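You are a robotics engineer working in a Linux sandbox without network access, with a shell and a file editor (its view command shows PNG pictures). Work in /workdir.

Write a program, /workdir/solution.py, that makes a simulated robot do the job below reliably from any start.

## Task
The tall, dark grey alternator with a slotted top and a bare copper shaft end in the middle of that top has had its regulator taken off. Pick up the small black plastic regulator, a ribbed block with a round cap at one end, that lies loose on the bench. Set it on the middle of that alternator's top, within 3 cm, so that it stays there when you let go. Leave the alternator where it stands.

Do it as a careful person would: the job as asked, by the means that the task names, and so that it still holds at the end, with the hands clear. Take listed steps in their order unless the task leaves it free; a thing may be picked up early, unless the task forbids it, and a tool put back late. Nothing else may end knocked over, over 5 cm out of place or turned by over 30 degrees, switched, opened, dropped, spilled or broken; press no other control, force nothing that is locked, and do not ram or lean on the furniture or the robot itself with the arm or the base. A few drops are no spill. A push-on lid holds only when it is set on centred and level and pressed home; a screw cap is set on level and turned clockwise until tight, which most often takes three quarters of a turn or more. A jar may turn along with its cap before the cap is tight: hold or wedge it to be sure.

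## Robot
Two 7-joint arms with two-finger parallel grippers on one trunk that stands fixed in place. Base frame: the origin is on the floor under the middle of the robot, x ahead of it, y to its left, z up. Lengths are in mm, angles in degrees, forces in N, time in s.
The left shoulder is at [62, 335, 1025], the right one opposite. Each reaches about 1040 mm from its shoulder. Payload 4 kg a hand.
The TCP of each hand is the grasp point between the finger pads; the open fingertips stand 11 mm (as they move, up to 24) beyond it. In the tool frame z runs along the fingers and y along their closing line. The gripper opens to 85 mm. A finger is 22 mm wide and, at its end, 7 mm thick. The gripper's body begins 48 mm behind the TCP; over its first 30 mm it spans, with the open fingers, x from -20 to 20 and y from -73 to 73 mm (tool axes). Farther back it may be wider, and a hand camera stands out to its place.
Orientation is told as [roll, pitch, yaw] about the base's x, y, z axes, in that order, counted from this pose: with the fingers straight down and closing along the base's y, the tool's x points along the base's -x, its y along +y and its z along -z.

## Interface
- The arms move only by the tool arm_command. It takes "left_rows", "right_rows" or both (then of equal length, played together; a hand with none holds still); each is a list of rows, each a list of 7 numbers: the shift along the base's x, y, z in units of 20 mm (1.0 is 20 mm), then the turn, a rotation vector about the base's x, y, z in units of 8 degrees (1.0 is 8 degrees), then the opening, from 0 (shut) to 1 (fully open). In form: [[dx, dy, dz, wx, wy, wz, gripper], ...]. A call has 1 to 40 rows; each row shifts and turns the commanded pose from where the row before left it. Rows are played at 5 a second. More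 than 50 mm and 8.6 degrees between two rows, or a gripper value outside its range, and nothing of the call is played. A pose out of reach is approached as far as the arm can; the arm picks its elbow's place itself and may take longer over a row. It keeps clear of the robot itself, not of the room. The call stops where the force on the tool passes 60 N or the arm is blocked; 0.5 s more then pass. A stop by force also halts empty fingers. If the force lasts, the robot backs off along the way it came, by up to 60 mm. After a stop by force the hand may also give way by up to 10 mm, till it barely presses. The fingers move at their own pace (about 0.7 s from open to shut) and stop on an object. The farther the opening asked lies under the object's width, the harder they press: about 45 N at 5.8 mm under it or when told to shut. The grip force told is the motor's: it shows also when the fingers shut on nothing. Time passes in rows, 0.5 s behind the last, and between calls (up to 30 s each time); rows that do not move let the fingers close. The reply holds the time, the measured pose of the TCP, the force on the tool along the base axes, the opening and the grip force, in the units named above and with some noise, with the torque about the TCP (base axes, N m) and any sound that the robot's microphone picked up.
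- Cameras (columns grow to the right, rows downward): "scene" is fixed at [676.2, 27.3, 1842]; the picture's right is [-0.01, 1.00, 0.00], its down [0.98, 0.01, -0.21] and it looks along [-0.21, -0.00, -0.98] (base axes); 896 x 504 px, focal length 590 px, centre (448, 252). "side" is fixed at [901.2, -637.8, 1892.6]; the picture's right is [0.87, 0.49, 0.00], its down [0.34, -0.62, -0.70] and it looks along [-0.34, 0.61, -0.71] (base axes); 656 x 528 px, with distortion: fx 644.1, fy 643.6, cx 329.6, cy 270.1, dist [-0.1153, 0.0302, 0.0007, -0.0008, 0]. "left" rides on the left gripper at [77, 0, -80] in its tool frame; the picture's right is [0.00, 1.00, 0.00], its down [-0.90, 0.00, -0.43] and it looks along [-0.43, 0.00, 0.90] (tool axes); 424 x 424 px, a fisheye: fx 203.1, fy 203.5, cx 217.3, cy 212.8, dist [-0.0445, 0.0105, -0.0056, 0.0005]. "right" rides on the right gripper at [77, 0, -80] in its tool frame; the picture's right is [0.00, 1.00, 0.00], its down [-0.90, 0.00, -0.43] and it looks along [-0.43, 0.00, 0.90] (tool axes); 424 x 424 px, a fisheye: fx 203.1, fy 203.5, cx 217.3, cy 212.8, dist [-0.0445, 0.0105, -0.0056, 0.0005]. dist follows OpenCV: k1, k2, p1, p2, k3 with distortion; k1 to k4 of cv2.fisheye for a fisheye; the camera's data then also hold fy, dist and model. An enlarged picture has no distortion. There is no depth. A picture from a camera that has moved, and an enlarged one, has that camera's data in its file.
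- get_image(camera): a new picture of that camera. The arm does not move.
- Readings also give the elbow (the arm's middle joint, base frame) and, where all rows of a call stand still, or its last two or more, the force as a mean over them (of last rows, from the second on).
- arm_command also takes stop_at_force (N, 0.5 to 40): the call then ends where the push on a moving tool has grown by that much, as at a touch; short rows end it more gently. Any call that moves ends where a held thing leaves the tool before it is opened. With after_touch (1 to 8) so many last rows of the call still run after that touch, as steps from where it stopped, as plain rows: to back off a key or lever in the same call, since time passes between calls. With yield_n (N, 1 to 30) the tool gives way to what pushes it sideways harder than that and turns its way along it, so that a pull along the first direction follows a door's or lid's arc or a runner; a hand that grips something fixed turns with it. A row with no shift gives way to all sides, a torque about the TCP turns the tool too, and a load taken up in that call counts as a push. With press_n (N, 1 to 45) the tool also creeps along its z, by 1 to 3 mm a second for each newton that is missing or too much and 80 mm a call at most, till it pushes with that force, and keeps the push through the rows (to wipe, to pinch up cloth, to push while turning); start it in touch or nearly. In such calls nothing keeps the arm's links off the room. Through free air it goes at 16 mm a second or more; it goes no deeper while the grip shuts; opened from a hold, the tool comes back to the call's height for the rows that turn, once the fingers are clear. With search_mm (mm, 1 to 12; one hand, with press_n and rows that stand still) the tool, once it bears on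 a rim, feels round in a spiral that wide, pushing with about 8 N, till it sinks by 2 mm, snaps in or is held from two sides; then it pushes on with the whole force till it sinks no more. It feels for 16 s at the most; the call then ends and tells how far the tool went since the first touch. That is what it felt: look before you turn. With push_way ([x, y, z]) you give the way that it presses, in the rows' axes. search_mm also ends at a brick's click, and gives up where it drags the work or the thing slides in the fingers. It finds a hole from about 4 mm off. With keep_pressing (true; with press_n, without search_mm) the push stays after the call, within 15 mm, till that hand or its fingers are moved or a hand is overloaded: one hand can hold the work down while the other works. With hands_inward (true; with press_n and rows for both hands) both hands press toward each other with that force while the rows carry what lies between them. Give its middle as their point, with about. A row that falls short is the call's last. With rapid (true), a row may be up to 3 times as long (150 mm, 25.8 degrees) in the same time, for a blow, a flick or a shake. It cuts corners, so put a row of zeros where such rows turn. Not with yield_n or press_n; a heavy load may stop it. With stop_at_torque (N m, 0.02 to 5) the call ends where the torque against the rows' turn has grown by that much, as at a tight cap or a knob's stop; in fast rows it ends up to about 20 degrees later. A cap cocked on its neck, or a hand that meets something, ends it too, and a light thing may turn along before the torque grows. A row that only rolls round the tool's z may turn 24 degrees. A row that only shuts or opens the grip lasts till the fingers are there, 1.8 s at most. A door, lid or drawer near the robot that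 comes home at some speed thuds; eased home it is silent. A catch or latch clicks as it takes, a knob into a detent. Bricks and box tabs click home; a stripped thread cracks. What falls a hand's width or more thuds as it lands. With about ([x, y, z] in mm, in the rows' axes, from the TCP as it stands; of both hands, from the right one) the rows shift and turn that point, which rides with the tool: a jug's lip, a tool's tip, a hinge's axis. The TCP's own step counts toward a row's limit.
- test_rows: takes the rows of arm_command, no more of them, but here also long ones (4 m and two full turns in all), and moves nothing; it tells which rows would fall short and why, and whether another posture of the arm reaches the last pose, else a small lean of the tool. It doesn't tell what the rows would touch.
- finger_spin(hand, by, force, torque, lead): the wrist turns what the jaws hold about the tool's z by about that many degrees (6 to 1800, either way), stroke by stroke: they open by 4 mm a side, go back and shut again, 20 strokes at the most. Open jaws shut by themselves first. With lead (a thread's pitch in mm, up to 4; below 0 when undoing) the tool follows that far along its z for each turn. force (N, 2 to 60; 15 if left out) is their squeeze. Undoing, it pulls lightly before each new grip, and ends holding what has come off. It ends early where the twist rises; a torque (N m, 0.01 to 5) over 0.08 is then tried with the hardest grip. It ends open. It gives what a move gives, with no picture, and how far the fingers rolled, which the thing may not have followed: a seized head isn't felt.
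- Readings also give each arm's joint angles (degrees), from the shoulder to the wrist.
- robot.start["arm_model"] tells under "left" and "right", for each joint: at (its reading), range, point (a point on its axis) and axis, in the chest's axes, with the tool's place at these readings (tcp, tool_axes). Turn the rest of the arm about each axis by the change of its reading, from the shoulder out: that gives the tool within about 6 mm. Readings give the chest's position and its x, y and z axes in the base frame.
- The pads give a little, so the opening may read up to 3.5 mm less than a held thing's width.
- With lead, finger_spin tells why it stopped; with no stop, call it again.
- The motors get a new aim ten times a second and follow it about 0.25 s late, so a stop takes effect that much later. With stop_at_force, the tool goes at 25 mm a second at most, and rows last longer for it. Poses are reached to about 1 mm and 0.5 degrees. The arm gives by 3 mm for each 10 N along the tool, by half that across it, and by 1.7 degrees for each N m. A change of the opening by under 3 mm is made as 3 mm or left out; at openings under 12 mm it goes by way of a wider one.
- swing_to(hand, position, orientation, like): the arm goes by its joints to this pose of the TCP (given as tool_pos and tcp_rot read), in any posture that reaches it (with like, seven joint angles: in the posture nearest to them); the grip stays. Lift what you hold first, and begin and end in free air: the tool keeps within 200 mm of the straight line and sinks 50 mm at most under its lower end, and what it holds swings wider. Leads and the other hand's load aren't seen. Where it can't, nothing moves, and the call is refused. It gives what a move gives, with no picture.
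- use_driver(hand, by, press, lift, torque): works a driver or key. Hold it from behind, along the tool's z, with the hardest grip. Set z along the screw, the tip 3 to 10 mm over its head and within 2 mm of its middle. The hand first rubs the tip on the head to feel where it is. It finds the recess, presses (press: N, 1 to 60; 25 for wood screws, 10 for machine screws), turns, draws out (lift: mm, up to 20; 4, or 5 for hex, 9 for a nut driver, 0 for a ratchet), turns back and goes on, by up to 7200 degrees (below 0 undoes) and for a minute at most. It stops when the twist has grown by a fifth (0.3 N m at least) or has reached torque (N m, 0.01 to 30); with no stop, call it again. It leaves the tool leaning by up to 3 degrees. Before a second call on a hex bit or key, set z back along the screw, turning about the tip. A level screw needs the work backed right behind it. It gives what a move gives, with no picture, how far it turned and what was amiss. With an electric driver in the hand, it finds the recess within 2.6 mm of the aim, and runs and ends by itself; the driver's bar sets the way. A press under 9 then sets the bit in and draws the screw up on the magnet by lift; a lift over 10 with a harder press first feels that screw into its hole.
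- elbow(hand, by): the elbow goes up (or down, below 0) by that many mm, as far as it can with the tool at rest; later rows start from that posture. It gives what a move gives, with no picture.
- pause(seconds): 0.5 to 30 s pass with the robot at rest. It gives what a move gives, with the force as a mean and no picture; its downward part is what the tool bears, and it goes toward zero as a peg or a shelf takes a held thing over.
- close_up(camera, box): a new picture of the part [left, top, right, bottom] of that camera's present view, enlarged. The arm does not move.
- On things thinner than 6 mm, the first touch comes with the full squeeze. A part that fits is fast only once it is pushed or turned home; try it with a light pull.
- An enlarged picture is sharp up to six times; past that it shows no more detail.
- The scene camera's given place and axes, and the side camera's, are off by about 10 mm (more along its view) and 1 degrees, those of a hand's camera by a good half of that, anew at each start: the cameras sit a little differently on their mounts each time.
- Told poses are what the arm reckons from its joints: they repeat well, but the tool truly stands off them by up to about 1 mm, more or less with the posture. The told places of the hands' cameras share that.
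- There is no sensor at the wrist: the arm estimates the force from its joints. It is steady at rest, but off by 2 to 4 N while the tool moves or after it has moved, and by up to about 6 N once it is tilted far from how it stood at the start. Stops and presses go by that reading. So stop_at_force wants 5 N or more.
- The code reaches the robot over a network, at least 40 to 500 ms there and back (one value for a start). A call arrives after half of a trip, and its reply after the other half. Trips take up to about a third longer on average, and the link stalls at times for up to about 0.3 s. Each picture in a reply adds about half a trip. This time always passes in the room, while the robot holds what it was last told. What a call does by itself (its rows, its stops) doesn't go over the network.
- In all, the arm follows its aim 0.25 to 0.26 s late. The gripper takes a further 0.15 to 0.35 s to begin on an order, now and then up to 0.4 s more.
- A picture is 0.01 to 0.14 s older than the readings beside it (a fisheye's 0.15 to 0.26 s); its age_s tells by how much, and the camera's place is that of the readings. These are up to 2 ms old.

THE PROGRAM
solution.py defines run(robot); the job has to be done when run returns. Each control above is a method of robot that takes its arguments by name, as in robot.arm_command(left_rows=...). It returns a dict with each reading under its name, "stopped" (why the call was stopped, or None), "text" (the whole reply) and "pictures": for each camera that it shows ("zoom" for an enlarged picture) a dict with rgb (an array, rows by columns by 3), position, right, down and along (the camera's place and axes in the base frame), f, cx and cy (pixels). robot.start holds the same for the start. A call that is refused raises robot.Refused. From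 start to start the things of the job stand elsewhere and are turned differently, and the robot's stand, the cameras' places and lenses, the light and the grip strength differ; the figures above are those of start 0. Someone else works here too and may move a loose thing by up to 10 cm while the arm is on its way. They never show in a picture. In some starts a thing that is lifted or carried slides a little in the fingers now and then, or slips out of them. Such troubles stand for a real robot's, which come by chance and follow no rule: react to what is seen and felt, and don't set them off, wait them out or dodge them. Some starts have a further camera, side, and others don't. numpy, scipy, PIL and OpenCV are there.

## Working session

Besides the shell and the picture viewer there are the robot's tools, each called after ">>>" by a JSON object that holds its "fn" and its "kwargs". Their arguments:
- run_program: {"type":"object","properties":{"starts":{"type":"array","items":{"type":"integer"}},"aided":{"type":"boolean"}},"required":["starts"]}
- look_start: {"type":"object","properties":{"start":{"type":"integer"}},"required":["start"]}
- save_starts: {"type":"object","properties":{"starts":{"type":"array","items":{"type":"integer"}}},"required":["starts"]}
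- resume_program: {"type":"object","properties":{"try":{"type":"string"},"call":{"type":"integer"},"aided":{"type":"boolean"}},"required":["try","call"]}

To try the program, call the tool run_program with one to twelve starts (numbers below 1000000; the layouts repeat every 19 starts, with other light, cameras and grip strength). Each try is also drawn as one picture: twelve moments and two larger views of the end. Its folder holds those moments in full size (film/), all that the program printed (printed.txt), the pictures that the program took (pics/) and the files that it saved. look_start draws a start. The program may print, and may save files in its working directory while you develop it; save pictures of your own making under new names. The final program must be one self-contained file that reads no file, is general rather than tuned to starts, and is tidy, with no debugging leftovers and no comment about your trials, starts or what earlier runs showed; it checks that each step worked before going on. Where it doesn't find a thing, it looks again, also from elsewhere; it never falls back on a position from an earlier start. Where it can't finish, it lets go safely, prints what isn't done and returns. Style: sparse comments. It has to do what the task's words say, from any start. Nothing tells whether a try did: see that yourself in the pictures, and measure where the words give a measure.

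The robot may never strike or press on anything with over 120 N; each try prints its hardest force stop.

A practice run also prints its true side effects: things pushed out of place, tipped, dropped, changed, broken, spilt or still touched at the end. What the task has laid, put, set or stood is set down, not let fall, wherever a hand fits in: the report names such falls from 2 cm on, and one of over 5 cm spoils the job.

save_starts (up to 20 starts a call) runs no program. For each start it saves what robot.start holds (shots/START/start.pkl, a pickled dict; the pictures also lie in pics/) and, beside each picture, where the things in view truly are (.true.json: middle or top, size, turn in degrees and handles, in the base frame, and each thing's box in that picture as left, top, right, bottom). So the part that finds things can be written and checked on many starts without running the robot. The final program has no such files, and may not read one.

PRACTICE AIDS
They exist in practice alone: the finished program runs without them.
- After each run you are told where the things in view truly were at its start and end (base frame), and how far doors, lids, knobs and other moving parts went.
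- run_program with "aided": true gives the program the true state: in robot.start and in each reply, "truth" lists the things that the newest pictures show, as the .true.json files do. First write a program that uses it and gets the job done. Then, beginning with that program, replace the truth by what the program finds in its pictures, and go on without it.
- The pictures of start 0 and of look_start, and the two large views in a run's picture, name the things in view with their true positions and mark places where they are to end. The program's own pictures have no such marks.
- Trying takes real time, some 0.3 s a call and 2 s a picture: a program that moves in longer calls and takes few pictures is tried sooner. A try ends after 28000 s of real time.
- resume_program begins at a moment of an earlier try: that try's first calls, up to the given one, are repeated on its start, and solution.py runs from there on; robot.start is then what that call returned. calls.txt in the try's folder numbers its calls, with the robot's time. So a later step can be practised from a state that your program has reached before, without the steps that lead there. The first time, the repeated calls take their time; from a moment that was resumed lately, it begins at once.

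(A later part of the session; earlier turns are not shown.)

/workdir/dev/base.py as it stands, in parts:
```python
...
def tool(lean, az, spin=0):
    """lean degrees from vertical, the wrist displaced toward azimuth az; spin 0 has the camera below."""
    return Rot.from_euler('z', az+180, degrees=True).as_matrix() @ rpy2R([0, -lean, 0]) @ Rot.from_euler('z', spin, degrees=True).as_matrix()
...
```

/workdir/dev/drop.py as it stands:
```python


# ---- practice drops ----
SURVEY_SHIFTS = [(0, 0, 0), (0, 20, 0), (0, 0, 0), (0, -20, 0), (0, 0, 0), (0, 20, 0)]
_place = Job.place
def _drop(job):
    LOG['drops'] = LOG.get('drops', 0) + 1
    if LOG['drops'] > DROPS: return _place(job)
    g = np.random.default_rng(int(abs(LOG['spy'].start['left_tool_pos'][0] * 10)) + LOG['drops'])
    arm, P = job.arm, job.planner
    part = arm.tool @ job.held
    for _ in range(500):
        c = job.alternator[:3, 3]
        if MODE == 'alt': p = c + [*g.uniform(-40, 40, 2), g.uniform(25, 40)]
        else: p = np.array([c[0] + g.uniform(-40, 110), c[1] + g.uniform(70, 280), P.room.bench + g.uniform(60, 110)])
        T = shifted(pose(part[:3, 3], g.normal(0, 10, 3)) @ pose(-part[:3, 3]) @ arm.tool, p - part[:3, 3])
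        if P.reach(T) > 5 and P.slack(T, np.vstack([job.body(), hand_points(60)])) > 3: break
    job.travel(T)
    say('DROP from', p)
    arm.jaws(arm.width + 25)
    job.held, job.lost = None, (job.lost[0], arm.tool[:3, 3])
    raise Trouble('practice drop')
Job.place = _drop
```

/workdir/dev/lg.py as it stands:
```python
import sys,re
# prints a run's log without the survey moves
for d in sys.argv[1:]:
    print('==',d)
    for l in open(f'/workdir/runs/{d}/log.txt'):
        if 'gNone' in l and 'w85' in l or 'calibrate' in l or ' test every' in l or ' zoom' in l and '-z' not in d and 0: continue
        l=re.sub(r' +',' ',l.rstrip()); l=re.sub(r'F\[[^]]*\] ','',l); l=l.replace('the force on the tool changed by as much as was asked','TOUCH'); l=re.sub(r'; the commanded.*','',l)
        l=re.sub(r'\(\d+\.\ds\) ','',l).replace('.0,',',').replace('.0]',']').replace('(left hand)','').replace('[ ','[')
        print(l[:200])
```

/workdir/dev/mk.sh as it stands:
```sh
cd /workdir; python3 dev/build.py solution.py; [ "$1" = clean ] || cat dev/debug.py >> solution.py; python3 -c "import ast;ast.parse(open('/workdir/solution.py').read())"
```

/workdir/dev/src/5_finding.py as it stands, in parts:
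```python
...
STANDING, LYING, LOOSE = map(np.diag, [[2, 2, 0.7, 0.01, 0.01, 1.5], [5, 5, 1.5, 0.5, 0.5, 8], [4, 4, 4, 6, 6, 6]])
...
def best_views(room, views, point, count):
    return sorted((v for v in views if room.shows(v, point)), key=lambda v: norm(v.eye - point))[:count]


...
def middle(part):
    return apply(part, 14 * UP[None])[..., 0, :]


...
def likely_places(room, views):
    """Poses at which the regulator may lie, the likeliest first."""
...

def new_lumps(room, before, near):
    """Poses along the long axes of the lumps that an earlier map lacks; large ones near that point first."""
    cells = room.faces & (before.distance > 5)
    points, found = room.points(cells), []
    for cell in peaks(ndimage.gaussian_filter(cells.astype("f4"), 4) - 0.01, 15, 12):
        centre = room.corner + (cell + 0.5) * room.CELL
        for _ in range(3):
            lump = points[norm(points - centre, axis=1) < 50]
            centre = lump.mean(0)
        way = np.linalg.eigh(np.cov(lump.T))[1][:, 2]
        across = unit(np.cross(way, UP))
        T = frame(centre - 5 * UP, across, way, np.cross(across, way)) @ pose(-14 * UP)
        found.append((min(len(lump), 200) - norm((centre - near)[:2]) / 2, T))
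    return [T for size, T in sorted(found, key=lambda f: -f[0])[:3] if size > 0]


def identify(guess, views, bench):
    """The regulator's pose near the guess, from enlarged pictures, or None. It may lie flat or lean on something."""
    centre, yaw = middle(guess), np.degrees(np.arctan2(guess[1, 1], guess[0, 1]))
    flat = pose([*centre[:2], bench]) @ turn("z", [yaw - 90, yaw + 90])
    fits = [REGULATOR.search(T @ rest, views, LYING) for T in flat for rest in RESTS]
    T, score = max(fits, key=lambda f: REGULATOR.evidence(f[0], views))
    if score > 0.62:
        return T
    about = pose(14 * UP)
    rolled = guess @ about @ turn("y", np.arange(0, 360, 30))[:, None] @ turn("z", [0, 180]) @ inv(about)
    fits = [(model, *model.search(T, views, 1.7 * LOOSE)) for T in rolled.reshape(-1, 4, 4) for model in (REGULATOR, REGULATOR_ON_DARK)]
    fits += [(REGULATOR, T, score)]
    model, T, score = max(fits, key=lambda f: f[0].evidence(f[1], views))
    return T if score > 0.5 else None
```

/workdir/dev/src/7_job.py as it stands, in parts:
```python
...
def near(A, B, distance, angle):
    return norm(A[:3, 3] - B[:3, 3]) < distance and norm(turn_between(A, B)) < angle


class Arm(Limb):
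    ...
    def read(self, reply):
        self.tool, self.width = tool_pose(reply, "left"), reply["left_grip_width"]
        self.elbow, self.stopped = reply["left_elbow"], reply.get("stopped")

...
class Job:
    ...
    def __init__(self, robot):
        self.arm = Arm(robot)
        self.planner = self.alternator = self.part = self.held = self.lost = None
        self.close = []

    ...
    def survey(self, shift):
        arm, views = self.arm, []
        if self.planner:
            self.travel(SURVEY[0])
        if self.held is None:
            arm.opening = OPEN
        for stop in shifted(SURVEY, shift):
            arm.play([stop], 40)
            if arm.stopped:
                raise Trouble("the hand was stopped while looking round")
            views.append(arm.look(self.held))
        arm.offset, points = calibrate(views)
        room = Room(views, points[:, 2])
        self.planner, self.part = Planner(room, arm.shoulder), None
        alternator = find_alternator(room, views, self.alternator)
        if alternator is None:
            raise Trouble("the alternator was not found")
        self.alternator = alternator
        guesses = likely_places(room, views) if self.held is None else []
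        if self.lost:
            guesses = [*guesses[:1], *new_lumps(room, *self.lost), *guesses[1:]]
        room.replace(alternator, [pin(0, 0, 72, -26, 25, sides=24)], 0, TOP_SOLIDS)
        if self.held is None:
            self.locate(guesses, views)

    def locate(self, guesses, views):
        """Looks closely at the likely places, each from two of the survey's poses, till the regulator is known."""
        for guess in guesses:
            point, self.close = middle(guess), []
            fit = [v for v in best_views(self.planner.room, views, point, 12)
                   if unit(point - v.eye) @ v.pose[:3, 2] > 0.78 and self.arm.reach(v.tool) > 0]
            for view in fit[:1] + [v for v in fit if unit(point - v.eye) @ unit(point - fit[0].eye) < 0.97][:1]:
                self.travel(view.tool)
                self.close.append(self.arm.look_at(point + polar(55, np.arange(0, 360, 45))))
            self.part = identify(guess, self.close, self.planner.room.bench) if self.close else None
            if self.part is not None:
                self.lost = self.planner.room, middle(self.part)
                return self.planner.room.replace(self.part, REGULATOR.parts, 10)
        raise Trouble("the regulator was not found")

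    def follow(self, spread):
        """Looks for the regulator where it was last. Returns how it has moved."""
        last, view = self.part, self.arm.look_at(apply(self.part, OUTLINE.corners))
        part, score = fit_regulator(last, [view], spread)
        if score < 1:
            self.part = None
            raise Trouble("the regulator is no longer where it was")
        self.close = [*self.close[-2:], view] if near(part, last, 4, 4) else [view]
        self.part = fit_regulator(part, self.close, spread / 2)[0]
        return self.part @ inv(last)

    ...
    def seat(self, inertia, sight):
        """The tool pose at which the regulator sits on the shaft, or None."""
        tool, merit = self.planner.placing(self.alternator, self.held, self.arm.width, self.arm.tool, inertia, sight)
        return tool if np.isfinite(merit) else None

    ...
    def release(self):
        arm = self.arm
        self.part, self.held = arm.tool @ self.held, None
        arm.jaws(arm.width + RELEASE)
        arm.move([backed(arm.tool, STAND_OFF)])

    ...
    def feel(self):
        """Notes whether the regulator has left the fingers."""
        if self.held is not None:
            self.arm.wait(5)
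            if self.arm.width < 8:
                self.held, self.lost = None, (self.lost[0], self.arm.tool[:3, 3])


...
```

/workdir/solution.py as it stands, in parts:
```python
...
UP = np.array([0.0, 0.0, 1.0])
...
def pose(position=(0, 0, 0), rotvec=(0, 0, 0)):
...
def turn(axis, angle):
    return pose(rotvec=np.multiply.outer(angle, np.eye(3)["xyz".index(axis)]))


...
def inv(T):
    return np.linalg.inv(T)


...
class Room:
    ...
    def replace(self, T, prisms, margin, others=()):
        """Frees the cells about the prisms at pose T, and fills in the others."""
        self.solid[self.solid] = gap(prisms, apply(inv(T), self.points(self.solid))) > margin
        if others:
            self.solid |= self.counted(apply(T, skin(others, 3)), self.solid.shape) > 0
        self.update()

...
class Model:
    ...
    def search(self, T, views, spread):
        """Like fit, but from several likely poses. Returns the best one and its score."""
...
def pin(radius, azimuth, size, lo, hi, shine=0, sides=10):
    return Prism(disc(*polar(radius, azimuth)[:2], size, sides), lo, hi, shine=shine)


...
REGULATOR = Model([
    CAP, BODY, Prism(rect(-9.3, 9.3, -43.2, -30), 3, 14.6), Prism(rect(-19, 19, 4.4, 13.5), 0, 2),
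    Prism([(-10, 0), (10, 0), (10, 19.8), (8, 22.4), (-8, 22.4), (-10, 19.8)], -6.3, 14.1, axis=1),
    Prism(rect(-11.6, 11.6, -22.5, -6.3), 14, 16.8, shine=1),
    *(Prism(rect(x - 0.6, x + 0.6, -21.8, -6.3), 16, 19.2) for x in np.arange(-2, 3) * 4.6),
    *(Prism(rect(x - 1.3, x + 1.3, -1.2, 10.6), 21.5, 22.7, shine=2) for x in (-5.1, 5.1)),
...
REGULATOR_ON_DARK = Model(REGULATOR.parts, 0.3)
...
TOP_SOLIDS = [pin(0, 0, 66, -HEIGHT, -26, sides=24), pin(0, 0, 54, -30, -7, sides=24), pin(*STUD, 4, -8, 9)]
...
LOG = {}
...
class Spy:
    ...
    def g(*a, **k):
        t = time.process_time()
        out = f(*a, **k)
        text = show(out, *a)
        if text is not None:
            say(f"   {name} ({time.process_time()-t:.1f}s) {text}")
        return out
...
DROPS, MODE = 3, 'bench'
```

```bash
cd /workdir; python3 - <<'EOF'
p='dev/src/5_finding.py'; s=open(p).read()
s=s.replace('''def new_lumps(room, before, near):
    """Poses along the long axes of the lumps that an earlier map lacks; large ones near that point first."""
    cells = room.faces & (before.distance > 5)''','''def new_lumps(room, was_free, near):
    """Poses along the long axes of lumps in cells that were free; large ones near that point first."""
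    cells = room.faces & was_free''')
a=s.index('    if score > 0.62')
s=s[:a]+'''    if score > 0.6:
        return T
    about = pose(14 * UP)
    rolled = guess @ about @ turn("y", np.arange(0, 360, 30))[:, None] @ turn("z", [0, 180]) @ inv(about)
    fits = [(model, *model.search(T, views, 1.7 * LOOSE))
            for T in (T, *rolled.reshape(-1, 4, 4)) for model in (REGULATOR, REGULATOR_ON_DARK)]
    evidence, T = max(((model.evidence(T, views), T) for model, T, score in fits if score > 0.48),
                      key=lambda f: f[0], default=(0, None))
    return T if evidence > 45 * len(views) else None
'''
open(p,'w').write(s)

p='dev/src/7_job.py'; s=open(p).read()
a=s.index('        guesses = likely_places(room, views) if'); b=s.index('            point, self.close = middle(guess), []')
s=s[:a]+'''        if self.held is None:
            self.locate(room, views)
        room.replace(alternator, [pin(0, 0, 72, -26, 25, sides=24)], 0, TOP_SOLIDS)

    def locate(self, room, views):
        """Looks closely at the likely places, each from two of the survey's poses, till the regulator is known."""
        guesses = likely_places(room, views)
        if self.was_free is not None:
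            guesses[1:1] = new_lumps(room, self.was_free, self.last_known)
        for guess in guesses:
'''+s[b:]
s=s.replace('best_views(self.planner.room, views, point, 12)','best_views(room, views, point, 12)').replace('identify(guess, self.close, self.planner.room.bench)','identify(guess, self.close, room.bench)')
s=s.replace('''                self.lost = self.planner.room, middle(self.part)
                return self.planner.room.replace(self.part, REGULATOR.parts, 10)''','''                room.replace(self.part, REGULATOR.parts, 10)
                self.was_free, self.last_known = room.distance > 5, middle(self.part)
                return''')
s=s.replace('''        self.planner = self.alternator = self.part = self.held = self.lost = None
''','''        self.planner = self.alternator = self.part = self.held = self.was_free = self.last_known = None
''')
s=s.replace('self.held, self.lost = None, (self.lost[0], self.arm.tool[:3, 3])','self.held, self.last_known = None, self.arm.tool[:3, 3]')
s=s.replace('''        self.part, self.held = arm.tool @ self.held, None
''','''        self.part, self.held, self.last_known = arm.tool @ self.held, None, arm.tool[:3, 3]
''')
s=s.replace('''        if score < 1:
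            self.part = None''','''        if score < (0.55 if near(part, last, 3, 3) else 1):
            self.part = None''')
open(p,'w').write(s)
p='dev/drop.py'; s=open(p).read()
s=s.replace('job.held, job.lost = None, (job.lost[0], arm.tool[:3, 3])','job.held, job.last_known = None, arm.tool[:3, 3]')
s=s.replace("SURVEY_SHIFTS = [(0, 0, 0), (0, 20, 0), (0, 0, 0), (0, -20, 0), (0, 0, 0), (0, 20, 0)]","SURVEY_SHIFTS = [(0, 0, 0), (0, 20, 0), (0, 60, 10), (-20, -40, 10), (10, 110, 10), (-50, 0, 20), (0, 0, 0)]")
s=s.replace("    LOG['drops'] = LOG.get('drops', 0) + 1\n","    if job.seat(25, 0.34) is None: return _place(job)\n    LOG['drops'] = LOG.get('drops', 0) + 1\n")
s=s.replace("if MODE == 'alt':","if LOG['drops'] == DROPS:").replace("g.uniform(-40, 110), c[1] + g.uniform(70, 280)","g.uniform(0, 90), c[1] + g.uniform(100, 200)")
open(p,'w').write(s)
EOF
sh dev/mk.sh; (cat dev/drop.py; echo "DROPS = 3") >> solution.py
```

```text
(no output)
```

>>> {"fn": "run_program", "kwargs": {"starts": [25,29,30,31], "aided": true}}

```text
start 25: the program ran to its end; ended at 1075 s after 436 calls; force stops 0; side effects: regulator spare tipped; regulator spare was dropped, not set down; spare regulator was let fall 9 cm into its place; picture: runs/023_start25/film.png
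truly, at the start (base frame, mm): spare regulator middle [752.0, 117.0, 894.0], turned 110.0 degrees; dirty alternator middle [725.0, -58.0, 956.0], turned -78.0 degrees; red test probe middle [634.0, 51.0, 885.0], turned -22.0 degrees; red test lead middle [601.0, 85.0, 831.0]
truly, at the end (base frame, mm): spare regulator middle [808.0, 98.0, 890.0], turned -165.0 degrees; dirty alternator middle [725.0, -58.0, 956.0], turned -78.0 degrees; multimeter dial middle [753.0, 212.0, 915.0], turned to 0.0 degrees (shut -100.0, open 100.0); digital multimeter middle [762.0, 213.0, 901.0], turned -86.0 degrees; wrench socket middle [837.0, 163.0, 1070.0], turned to 0.0 degrees (shut 0.0, open 360.0); battery release button middle [861.0, 74.0, 914.0], slid to -0.0 (shut 0.0, open 2.0); cordless impact wrench middle [869.0, 43.0, 1013.0], turned 105.0 degrees; wrench battery middle [874.0, 27.0, 901.0], turned 105.0 degrees; flat bit middle [702.0, 296.0, 890.0], turned -113.0 degrees; flat bit middle [701.0, 307.0, 890.0], turned -117.0 degrees; red tool tin middle [671.0, 313.0, 892.0], turned -19.0 degrees; cross bit middle [663.0, 310.0, 890.0], turned -103.0 degrees; red test probe middle [634.0, 51.0, 885.0], turned -22.0 degrees; cross bit middle [663.0, 324.0, 890.0], turned -105.0 degrees; penetrating oil can middle [846.0, 373.0, 974.0], turned -111.0 degrees; small nut middle [854.0, -40.0, 882.0], turned -90.0 degrees
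truly, parts that move: wrench trigger slides from 0 (shut) to 7 (open) mm: -0 at the start, -0 to -0 on the way, -0 at the end; wrench socket turns from 0 (shut) to 360 (open) degrees: 0 at the start, 0 to 0 on the way, 0 at the end; multimeter dial turns from -100 (shut) to 100 (open) degrees: 0 at the start, 0 to 0 on the way, 0 at the end; red spray button slides from 0 (shut) to 2 (open) mm: -0 at the start, -0 to -0 on the way, -0 at the end; red tin lid turns from 0 (shut) to 180 (open) degrees: 180 at the start, 180 to 180 on the way, 180 at the end; battery release button slides from 0 (shut) to 2 (open) mm: -0 at the start, -0 to -0 on the way, -0 at the end
Not yet: practice drop.
Not yet: the regulator is no longer where it was.
Not yet: the regulator is no longer where it was.
Not yet: the regulator is no longer where it was.
Not yet: the regulator is no longer where it was.
Not yet: the regulator is no longer where it was.
Not yet: the regulator is no longer where it was.
Not done: the regulator is not known to rest on the middle of the alternator.

start 29: the program ran to its end; ended at 1253 s after 406 calls; force stops 0; side effects: regulator spare tipped; regulator spare on the floor; regulator spare was dropped, not set down; picture: runs/023_start29/film.png
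truly, at the start (base frame, mm): spare regulator middle [752.0, 111.0, 894.0], turned -16.0 degrees; dirty alternator middle [725.0, -58.0, 956.0], turned -78.0 degrees; red test probe middle [634.0, 51.0, 885.0], turned -22.0 degrees; red test lead middle [601.0, 85.0, 831.0]; black test probe middle [669.0, -11.0, 885.0], turned -26.0 degrees
truly, at the end (base frame, mm): spare regulator middle [458.0, -47.0, 10.0], turned -71.0 degrees; dirty alternator middle [725.0, -58.0, 956.0], turned -78.0 degrees; wrench socket middle [837.0, 163.0, 1070.0], turned to 0.0 degrees (shut 0.0, open 360.0); red spray button middle [827.0, 384.0, 1079.0], slid to -0.0 (shut 0.0, open 2.0); multimeter dial middle [753.0, 212.0, 915.0], turned to 0.0 degrees (shut -100.0, open 100.0); cordless impact wrench middle [869.0, 43.0, 1013.0], turned 105.0 degrees; wrench trigger middle [866.0, 54.0, 1020.0], slid to -0.0 (shut 0.0, open 7.0); wrench direction switch middle [869.0, 33.0, 1038.0], slid to -3.0 (shut -3.0, open 3.0); yellow hold button middle [778.0, 234.0, 912.0], slid to -0.0 (shut 0.0, open 2.0); digital multimeter middle [762.0, 213.0, 901.0], turned -86.0 degrees; cross bit middle [663.0, 310.0, 890.0], turned -103.0 degrees; flat bit middle [702.0, 296.0, 890.0], turned -114.0 degrees; red tool tin middle [671.0, 312.0, 892.0], turned -19.0 degrees; flat bit middle [701.0, 307.0, 890.0], turned -117.0 degrees; red test probe middle [636.0, 55.0, 885.0], turned -24.0 degrees; cross bit middle [663.0, 324.0, 890.0], turned -105.0 degrees
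truly, parts that move: wrench trigger slides from 0 (shut) to 7 (open) mm: -0 at the start, -0 to -0 on the way, -0 at the end; wrench socket turns from 0 (shut) to 360 (open) degrees: 0 at the start, 0 to 0 on the way, 0 at the end; battery release button slides from 0 (shut) to 2 (open) mm: -0 at the start, -0 to -0 on the way, -0 at the end; multimeter dial turns from -100 (shut) to 100 (open) degrees: 0 at the start, 0 to 0 on the way, 0 at the end; yellow hold button slides from 0 (shut) to 2 (open) mm: -0 at the start, -0 to -0 on the way, -0 at the end; red spray button slides from 0 (shut) to 2 (open) mm: -0 at the start, -0 to -0 on the way, -0 at the end; red tin lid turns from 0 (shut) to 180 (open) degrees: 180 at the start, 180 to 180 on the way, 180 at the end; wrench direction switch slides from -3 (shut) to 3 (open) mm: -3 at the start, -3 to -3 on the way, -3 at the end
Not yet: practice drop.
Not yet: practice drop.
Not yet: practice drop.
Not yet: the regulator was not found.
Not yet: the regulator was not found.
Not yet: the regulator was not found.
Not yet: the regulator was not found.
Not done: the regulator is not known to rest on the middle of the alternator.

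start 30: the program ran to its end; ended at 1018 s after 396 calls; force stops 0; side effects: regulator spare tipped; regulator spare on the floor; regulator spare was dropped, not set down; picture: runs/023_start30/film.png
truly, at the start (base frame, mm): spare regulator middle [738.0, 155.0, 894.0], turned 0.0 degrees; dirty alternator middle [725.0, -8.0, 956.0], turned -78.0 degrees; red test probe middle [634.0, 101.0, 885.0], turned -22.0 degrees; cross bit middle [663.0, 374.0, 890.0], turned -105.0 degrees; red tool tin middle [671.0, 362.0, 892.0], turned -19.0 degrees; red test lead middle [602.0, 135.0, 831.0]
truly, at the end (base frame, mm): spare regulator middle [-76.0, 487.0, 42.0], turned 149.0 degrees; dirty alternator middle [725.0, -9.0, 956.0], turned -79.0 degrees; black test probe middle [669.0, 39.0, 885.0], turned -26.0 degrees; red test probe middle [631.0, 92.0, 885.0], turned -19.0 degrees; cordless impact wrench middle [870.0, 93.0, 1013.0], turned 105.0 degrees; vented cover middle [839.0, -55.0, 891.0], turned -82.0 degrees; wrench socket middle [837.0, 213.0, 1070.0], turned to 0.0 degrees (shut 0.0, open 360.0); small nut middle [854.0, 10.0, 882.0], turned -90.0 degrees; battery release button middle [861.0, 124.0, 914.0], slid to -0.0 (shut 0.0, open 2.0); wrench battery middle [874.0, 76.0, 901.0], turned 105.0 degrees; red test lead middle [602.0, 131.0, 832.0]; black test lead middle [601.0, 104.0, 806.0]; multimeter dial middle [753.0, 262.0, 915.0], turned to 0.0 degrees (shut -100.0, open 100.0); digital multimeter middle [762.0, 263.0, 901.0], turned -86.0 degrees; hand impact driver middle [709.0, -264.0, 895.0], turned -75.0 degrees; yellow hold button middle [778.0, 284.0, 912.0], slid to -0.0 (shut 0.0, open 2.0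)
truly, parts that move: wrench trigger slides from 0 (shut) to 7 (open) mm: -0 at the start, -0 to -0 on the way, -0 at the end; wrench socket turns from 0 (shut) to 360 (open) degrees: 0 at the start, 0 to 0 on the way, 0 at the end; battery release button slides from 0 (shut) to 2 (open) mm: -0 at the start, -0 to -0 on the way, -0 at the end; multimeter dial turns from -100 (shut) to 100 (open) degrees: 0 at the start, 0 to 0 on the way, 0 at the end; yellow hold button slides from 0 (shut) to 2 (open) mm: -0 at the start, -0 to -0 on the way, -0 at the end; red spray button slides from 0 (shut) to 2 (open) mm: -0 at the start, -0 to -0 on the way, -0 at the end; red tin lid turns from 0 (shut) to 180 (open) degrees: 180 at the start, 180 to 180 on the way, 180 at the end
Not yet: practice drop.
Not yet: the regulator had to be set down for a new grasp.
Not yet: practice drop.
Not yet: the hand fell short.
Not yet: the hand was stopped on its way.
Not yet: the hand was stopped on its way.
Not yet: practice drop.
Not done: the regulator is not known to rest on the middle of the alternator.

start 31: the program ran to its end; ended at 1297 s after 464 calls; force stops 0; side effects: regulator spare tipped; regulator spare on the floor; regulator spare was dropped, not set down; picture: runs/023_start31/film.png
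truly, at the start (base frame, mm): spare regulator middle [691.0, 60.0, 894.0], turned 10.0 degrees; dirty alternator middle [675.0, -108.0, 956.0], turned -78.0 degrees; red test probe middle [584.0, 1.0, 885.0], turned -22.0 degrees; black test probe middle [619.0, -61.0, 885.0], turned -26.0 degrees; red test lead middle [551.0, 35.0, 831.0]; cross bit middle [613.0, 260.0, 890.0], turned -103.0 degrees; cross bit middle [613.0, 274.0, 890.0], turned -105.0 degrees; red tool tin middle [621.0, 262.0, 892.0], turned -19.0 degrees; flat bit middle [652.0, 246.0, 890.0], turned -114.0 degrees; flat bit middle [651.0, 257.0, 890.0], turned -117.0 degrees; multimeter dial middle [703.0, 162.0, 915.0], turned to 0.0 degrees (shut -100.0, open 100.0); black test lead middle [551.0, 4.0, 806.0]; wrench socket middle [787.0, 113.0, 1070.0], turned to 0.0 degrees (shut 0.0, open 360.0)
truly, at the end (base frame, mm): spare regulator middle [326.0, 182.0, 10.0], turned -20.0 degrees; dirty alternator middle [675.0, -108.0, 956.0], turned -78.0 degrees; wrench socket middle [787.0, 113.0, 1070.0], turned to 0.0 degrees (shut 0.0, open 360.0); cordless impact wrench middle [819.0, -7.0, 1013.0], turned 105.0 degrees; multimeter dial middle [703.0, 162.0, 915.0], turned to 0.0 degrees (shut -100.0, open 100.0); red spray button middle [777.0, 334.0, 1079.0], slid to -0.0 (shut 0.0, open 2.0); yellow hold button middle [728.0, 184.0, 912.0], slid to -0.0 (shut 0.0, open 2.0); digital multimeter middle [712.0, 163.0, 901.0], turned -87.0 degrees; battery release button middle [811.0, 24.0, 914.0], slid to -0.0 (shut 0.0, open 2.0); red test probe middle [575.0, 0.0, 886.0], turned -16.0 degrees; black test probe middle [618.0, -61.0, 885.0], turned -27.0 degrees; wrench battery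 middle [824.0, -24.0, 901.0], turned 105.0 degrees; flat bit middle [652.0, 246.0, 890.0], turned -114.0 degrees; flat bit middle [651.0, 257.0, 890.0], turned -117.0 degrees; penetrating oil can middle [797.0, 323.0, 974.0], turned -111.0 degrees; cross bit middle [613.0, 260.0, 890.0], turned -103.0 degrees
truly, parts that move: multimeter dial turns from -100 (shut) to 100 (open) degrees: 0 at the start, 0 to 0 on the way, 0 at the end; wrench socket turns from 0 (shut) to 360 (open) degrees: 0 at the start, 0 to 0 on the way, 0 at the end; wrench trigger slides from 0 (shut) to 7 (open) mm: -0 at the start, -0 to -0 on the way, -0 at the end; battery release button slides from 0 (shut) to 2 (open) mm: -0 at the start, -0 to -0 on the way, -0 at the end; yellow hold button slides from 0 (shut) to 2 (open) mm: -0 at the start, -0 to -0 on the way, -0 at the end; red spray button slides from 0 (shut) to 2 (open) mm: -0 at the start, -0 to -0 on the way, -0 at the end; red tin lid turns from 0 (shut) to 180 (open) degrees: 180 at the start, 180 to 180 on the way, 180 at the end
Not yet: practice drop.
Not yet: the regulator had to be set down for a new grasp.
Not yet: practice drop.
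Not yet: the regulator is no longer where it was.
Not yet: the regulator had to be set down for a new grasp.
Not yet: practice drop.
Not yet: the regulator was not found.
Not done: the regulator is not known to rest on the middle of the alternator.
```

```bash
cd /workdir; for s in 25 30 31; do python3 dev/lg.py 023_start$s | grep -E '==|identify|lumps|>>|DROP|1v score|stopped|righting|fit_held|picks' -A0 --no-group-separator | cut -c1-185; done; python3 dev/lg.py 023_start25 | grep -A1 picks | grep lean
```

```text
== 023_start25
 identify #48 2 views score 0.78 0.77 [751. 117. 896.1] tilt 0 true [[752, 117, 894], 110, 0]
 picks 10
 fit_regulator #54 1v score 2.09 err [-0.5 -1.5 0.9] tilt 0/0 yaw 110/110.0
 fit_regulator #57 1v score 1.91 err [-0.5 -1.6 0.7] tilt 0/0 yaw 110/110.0
DROP from [811.7 118.3 986.2]
>> Not yet: practice drop.
 new_lumps [803.1 103.9 894. ]/9
 identify #109 2 views score 0.63 0.41 [804.2 99.7 891.2] tilt 168 true [[805, 99, 890], -169, 167]
 picks 6
 fit_regulator #118 1v score 1.21 err [0.4 2.4 1.7] tilt 168/167 yaw -168/-169.0
 fit_regulator #121 1v score 0.72 err [2.5 -3.2 0. ] tilt 167/167 yaw -169/-169.0
>> Not yet: the regulator is no longer where it was.
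 new_lumps [803.2 104. 894.7]/8
 identify #173 2 views score 0.67 0.43 [804.6 99.6 891.7] tilt 168 true [[805, 99, 890], -169, 167]
 picks 6
 fit_regulator #181 1v score 1.08 err [1. 1. 1.8] tilt 168/167 yaw -168/-169.0
 fit_regulator #184 1v score 0.84 err [2.8 -4.1 0.3] tilt 168/167 yaw -168/-169.0
>> Not yet: the regulator is no longer where it was.
 new_lumps [804.6 102.9 893.2]/10 [825.4 -145.3 894.4]/16
 identify #237 2 views score 0.66 0.43 [805.3 99. 890.1] tilt 168 true [[805, 99, 890], -169, 167]
 picks 6
 fit_regulator #246 1v score 1.09 err [3.3 -4.1 -1.7] tilt 168/167 yaw -168/-169.0
 fit_regulator #246 1v score 1.06 err [3. -4.3 -1.8] tilt 168/167 yaw -169/-169.0
 fit_regulator #249 1v score 0.91 err [2.8 -7.1 -1.3] tilt 168/167 yaw -167/-165.0
>> Not yet: the regulator is no longer where it was.
 new_lumps [806.6 101.2 894.1]/7 [985.3 75.8 906.5]/10 [1010.8 123.1 905.3]/25
 identify #303 2 views score 0.66 0.50 [807.7 98. 891. ] tilt 168 true [[808, 98, 890], -165, 167]
 picks 6
 fit_regulator #310 1v score 0.97 err [1.8 -3.5 -0.8] tilt 168/167 yaw -165/-165.0
>> Not yet: the regulator is no longer where it was.
 new_lumps [807.5 99.2 893.6]/8 [929.1 -45. 915.9]/3 [1026.7 -120.3 970.5]/50
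 identify #361 2 views score 0.65 0.49 [806.7 97.7 892. ] tilt 168 true [[808, 98, 890], -165, 167]
 picks 6
 fit_regulator #370 1v score 1.03 err [0.9 0.2 1.4] tilt 168/167 yaw -165/-165.0
 fit_regulator #373 1v score 0.46 err [2.1 -3.8 -0.1] tilt 168/167 yaw -166/-165.0
>> Not yet: the regulator is no longer where it was.
 new_lumps [806.8 100.6 894.1]/9
 identify #427 2 views score 0.65 0.47 [807.1 97.8 891.5] tilt 168 true [[808, 98, 890], -165, 167]
 picks 6
 fit_regulator #436 1v score 0.93 err [1.4 -2.5 0.1] tilt 168/167 yaw -165/-165.0
>> Not yet: the regulator is no longer where it was.
>> Not done: the regulator is not known to rest on the middle of the alternator.
== 023_start30
 identify #51 2 views score 0.71 0.63 [736.4 155. 894.3] tilt 0 true [[738, 155, 894], 0, 0]
 picks 12
 fit_regulator #58 1v score 1.99 err [-1.7 1.2 0.3] tilt 0/0 yaw -0/0.0
 fit_regulator #61 1v score 1.70 err [-1.8 1.2 0.5] tilt 0/0 yaw -0/0.0
DROP from [760.6 115.3 956.5]
>> Not yet: practice drop.
 new_lumps [717. 196.2 897.3]/15
 identify #115 2 views score 0.59 0.84 [711.9 191.2 890.3] tilt 168 true [[713, 191, 890], 122, 167]
 picks 7
 fit_regulator #122 1v score 1.39 err [0.7 1.5 -0.3] tilt 168/167 yaw 121/122.0
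 fit_regulator #125 1v score 1.34 err [-0.3 1.3 0.5] tilt 168/167 yaw 121/122.0
 righting [695.2 159.4 934.6] lean 74 az 169 flip merit -35 tilt 82
#133 350.9s 8rows g5 [694.8 159.3 935.7] lean 75 az 170 flip q567 [174, 62, 149] w41.6 | reg [719, 154, 924] yaw -93.0 tilt 77 stopped in row 7 : TOUCH
>> Not yet: the regulator had to be set down for a new grasp.
 new_lumps [670.3 146.7 893.1]/8 [612.4 47.2 889.4]/7
 identify #187 2 views score 0.73 0.72 [668.4 147.3 896. ] tilt 1 true [[669, 147, 896], -102, 4]
 picks 10
 fit_regulator #193 1v score 1.85 err [-1.5 0.1 0.7] tilt 1/4 yaw -102/-102.0
 fit_regulator #196 1v score 1.48 err [-1.9 0.1 1.1] tilt 1/4 yaw -102/-102.0
DROP from [777.6 114.1 960.8]
>> Not yet: practice drop.
 new_lumps [778.3 80.4 890. ]/6 [971.1 -11.7 945.1]/34
 identify #251 2 views score 0.63 0.62 [776.4 78.6 896.6] tilt 0 true [[778, 79, 894], -103, 0]
 picks 2
 fit_regulator #259 1v score 1.68 err [-1.4 0.3 -0.6] tilt 0/0 yaw -103/-103.0
 fit_regulator #263 1v score 1.57 err [-1.6 -0.1 -1.5] tilt 0/0 yaw -102/-103.0
>> Not yet: the hand fell short.
#268 692.9s 15rows g15 [739.1 125.6 936. ] lean 66 az 141 flip q567 [-128, 39, 155] w22.8 | reg [771, 96, 894] yaw -78.0 tilt 0 stopped in row 5 : the held thing left the tool
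>> Not yet: the hand was stopped on its way.
 new_lumps [778.6 96.1 889.7]/6
 identify #317 2 views score 0.76 0.72 [769.4 96.2 896.2] tilt 0 true [[771, 96, 894], -78, 0]
 picks 4
 fit_regulator #323 1v score 1.76 err [0.4 1.5 0.1] tilt 0/0 yaw -79/-78.0
 fit_regulator #326 1v score 1.33 err [0.3 1.6 0.6] tilt 0/0 yaw -78/-78.0
 righting [737.1 163.7 920.9] lean 27 az 160 low merit 1 tilt 0
#330 842.8s 8rows g15 [738.9 161.8 956.3] lean 27 az 159 low q567 [-13, 43, 146] w0.0 | reg [772, 147, 894] yaw -61.0 tilt 0 stopped in row 8 : the held thing left the tool
>> Not yet: the hand was stopped on its way.
 new_lumps [777.1 149.1 891.5]/10
 identify #379 2 views score 0.77 0.64 [770.6 147.1 894.3] tilt 0 true [[772, 147, 894], -61, 0]
 picks 9
 fit_regulator #387 1v score 2.06 err [-1.9 -0.3 0.6] tilt 0/0 yaw -61/-61.0
 fit_regulator #390 1v score 2.01 err [-2. -0.5 0.5] tilt 0/0 yaw -61/-61.0
DROP from [690.7 14.9 1050.7]
>> Not yet: practice drop.
>> Not done: the regulator is not known to rest on the middle of the alternator.
== 023_start31
 identify #47 2 views score 0.71 0.61 [690.2 59.4 895.8] tilt 0 true [[691, 60, 894], 10, 0]
 picks 12
 fit_regulator #53 1v score 2.08 err [-0.4 0. 0.8] tilt 0/0 yaw 10/10.0
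 fit_regulator #56 1v score 1.70 err [-0.6 0.2 0.5] tilt 0/0 yaw 10/10.0
DROP from [698.3 27.9 964. ]
>> Not yet: practice drop.
 new_lumps [690.4 60.2 895.7]/12 [932.9 6.4 911.8]/6
 identify #110 2 views score 0.81 0.79 [691.2 61.7 891.3] tilt 168 true [[691, 62, 890], -1, 167]
 picks 4
 fit_regulator #119 1v score 1.32 err [1.3 -1.6 0.7] tilt 168/167 yaw -2/-1.0
 fit_regulator #122 1v score 1.04 err [1.5 -1.4 1.2] tilt 168/167 yaw -2/-1.0
 righting [642.5 48.9 937.3] lean 83 az 193 flip merit -33 tilt 79
#133 373.1s 7rows g5 [642.6 48.6 934.9] lean 83 az 193 flip q567 [108, 60, -169] w41.6 | reg [668, 56, 925] yaw -75.0 tilt 76 stopped in row 7 : TOUCH
>> Not yet: the regulator had to be set down for a new grasp.
 new_lumps [638.6 50.2 890.7]/6
 identify #191 2 views score 0.74 0.67 [632.8 47.1 894.4] tilt 0 true [[633, 47, 894], -47, 0]
 picks 12
 fit_regulator #198 1v score 2.05 err [-0.4 0.9 -0.4] tilt 0/0 yaw -47/-47.0
 fit_regulator #202 1v score 1.67 err [-0.2 1.1 -0.7] tilt 0/0 yaw -47/-47.0
DROP from [677.2 43. 971.6]
>> Not yet: practice drop.
 new_lumps [750.6 66.4 893.7]/8 [899.1 -123.5 914. ]/5 [945. -172.2 927.1]/50
 identify #253 2 views score 0.70 0.35 [753.2 66.1 890.5] tilt 168 true [[753, 67, 890], -127, 167]
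 picks 6
 fit_regulator #263 1v score 1.31 err [3.8 -2.5 -0.9] tilt 168/167 yaw -126/-127.0
 fit_regulator #263 1v score 1.32 err [4.1 -2.7 -1.1] tilt 168/167 yaw -126/-127.0
 fit_regulator #266 1v score 0.98 err [3.5 -1.3 -0.5] tilt 168/167 yaw -126/-126.0
>> Not yet: the regulator is no longer where it was.
 new_lumps [753.6 72.5 895.9]/6 [752.8 73.2 896.1]/6 [912. 5.1 913.3]/3
 identify #320 2 views score 0.71 0.46 [757.6 69.2 890.7] tilt 168 true [[758, 69, 890], -126, 167]
 picks 6
 fit_regulator #330 1v score 1.30 err [2.1 -0.6 -0. ] tilt 168/167 yaw -126/-126.0
 fit_regulator #333 1v score 0.90 err [1.7 -0.4 1. ] tilt 168/167 yaw -126/-126.0
 righting [633.1 48.2 942.8] lean 86 az 199 flip merit -21 tilt 55
#341 946.9s 7rows g5 [632.6 48.2 940.7] lean 86 az 199 flip q567 [97, 64, -158] w28.7 | reg [666, 61, 922] yaw 108.0 tilt 54 stopped in row 7 : TOUCH
>> Not yet: the regulator had to be set down for a new grasp.
 new_lumps [652.8 49.4 889.6]/5 [612. -149.6 933.9]/64 [888.2 -107.9 913.6]/1
 identify #397 2 views score 0.84 0.81 [651.7 50.9 894.7] tilt 0 true [[652, 51, 894], 115, 0]
 picks 12
 fit_regulator #405 1v score 1.93 err [-0.6 -1.2 -0.5] tilt 0/0 yaw 115/115.0
 fit_regulator #408 1v score 1.73 err [-0.7 -1.4 -0.4] tilt 0/0 yaw 115/115.0
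DROP from [665.5 -94.9 1060.7]
>> Not yet: practice drop.
 new_lumps [785.6 -154.1 896. ]/0
 identify #456 1 views none true [[326, 182, 10], -20, 167]
 identify #464 2 views none true [[326, 182, 10], -20, 167]
>> Not yet: the regulator was not found.
>> Not done: the regulator is not known to rest on the middle of the alternator.
 w29 [722.8 106.9 911.7] lean 31 az 192 flip roll -60 slack 10.2
 w29 [794.2 136.4 917.3] lean 32 az 115 low roll -105 slack 7.2
 w29 [795.2 136.5 916.9] lean 32 az 112 low roll -103 slack 6.6
 w29 [795. 136. 916.] lean 33 az 116 low roll -104 slack 5.3
 w29 [797.1 134.6 914. ] lean 31 az 110 low roll -106 slack 5.3
 w29 [795.1 133.7 918.2] lean 33 az 116 low roll -106 slack 3.9
 w29 [796.9 132.8 918.8] lean 33 az 111 low roll -104 slack 4.2
```

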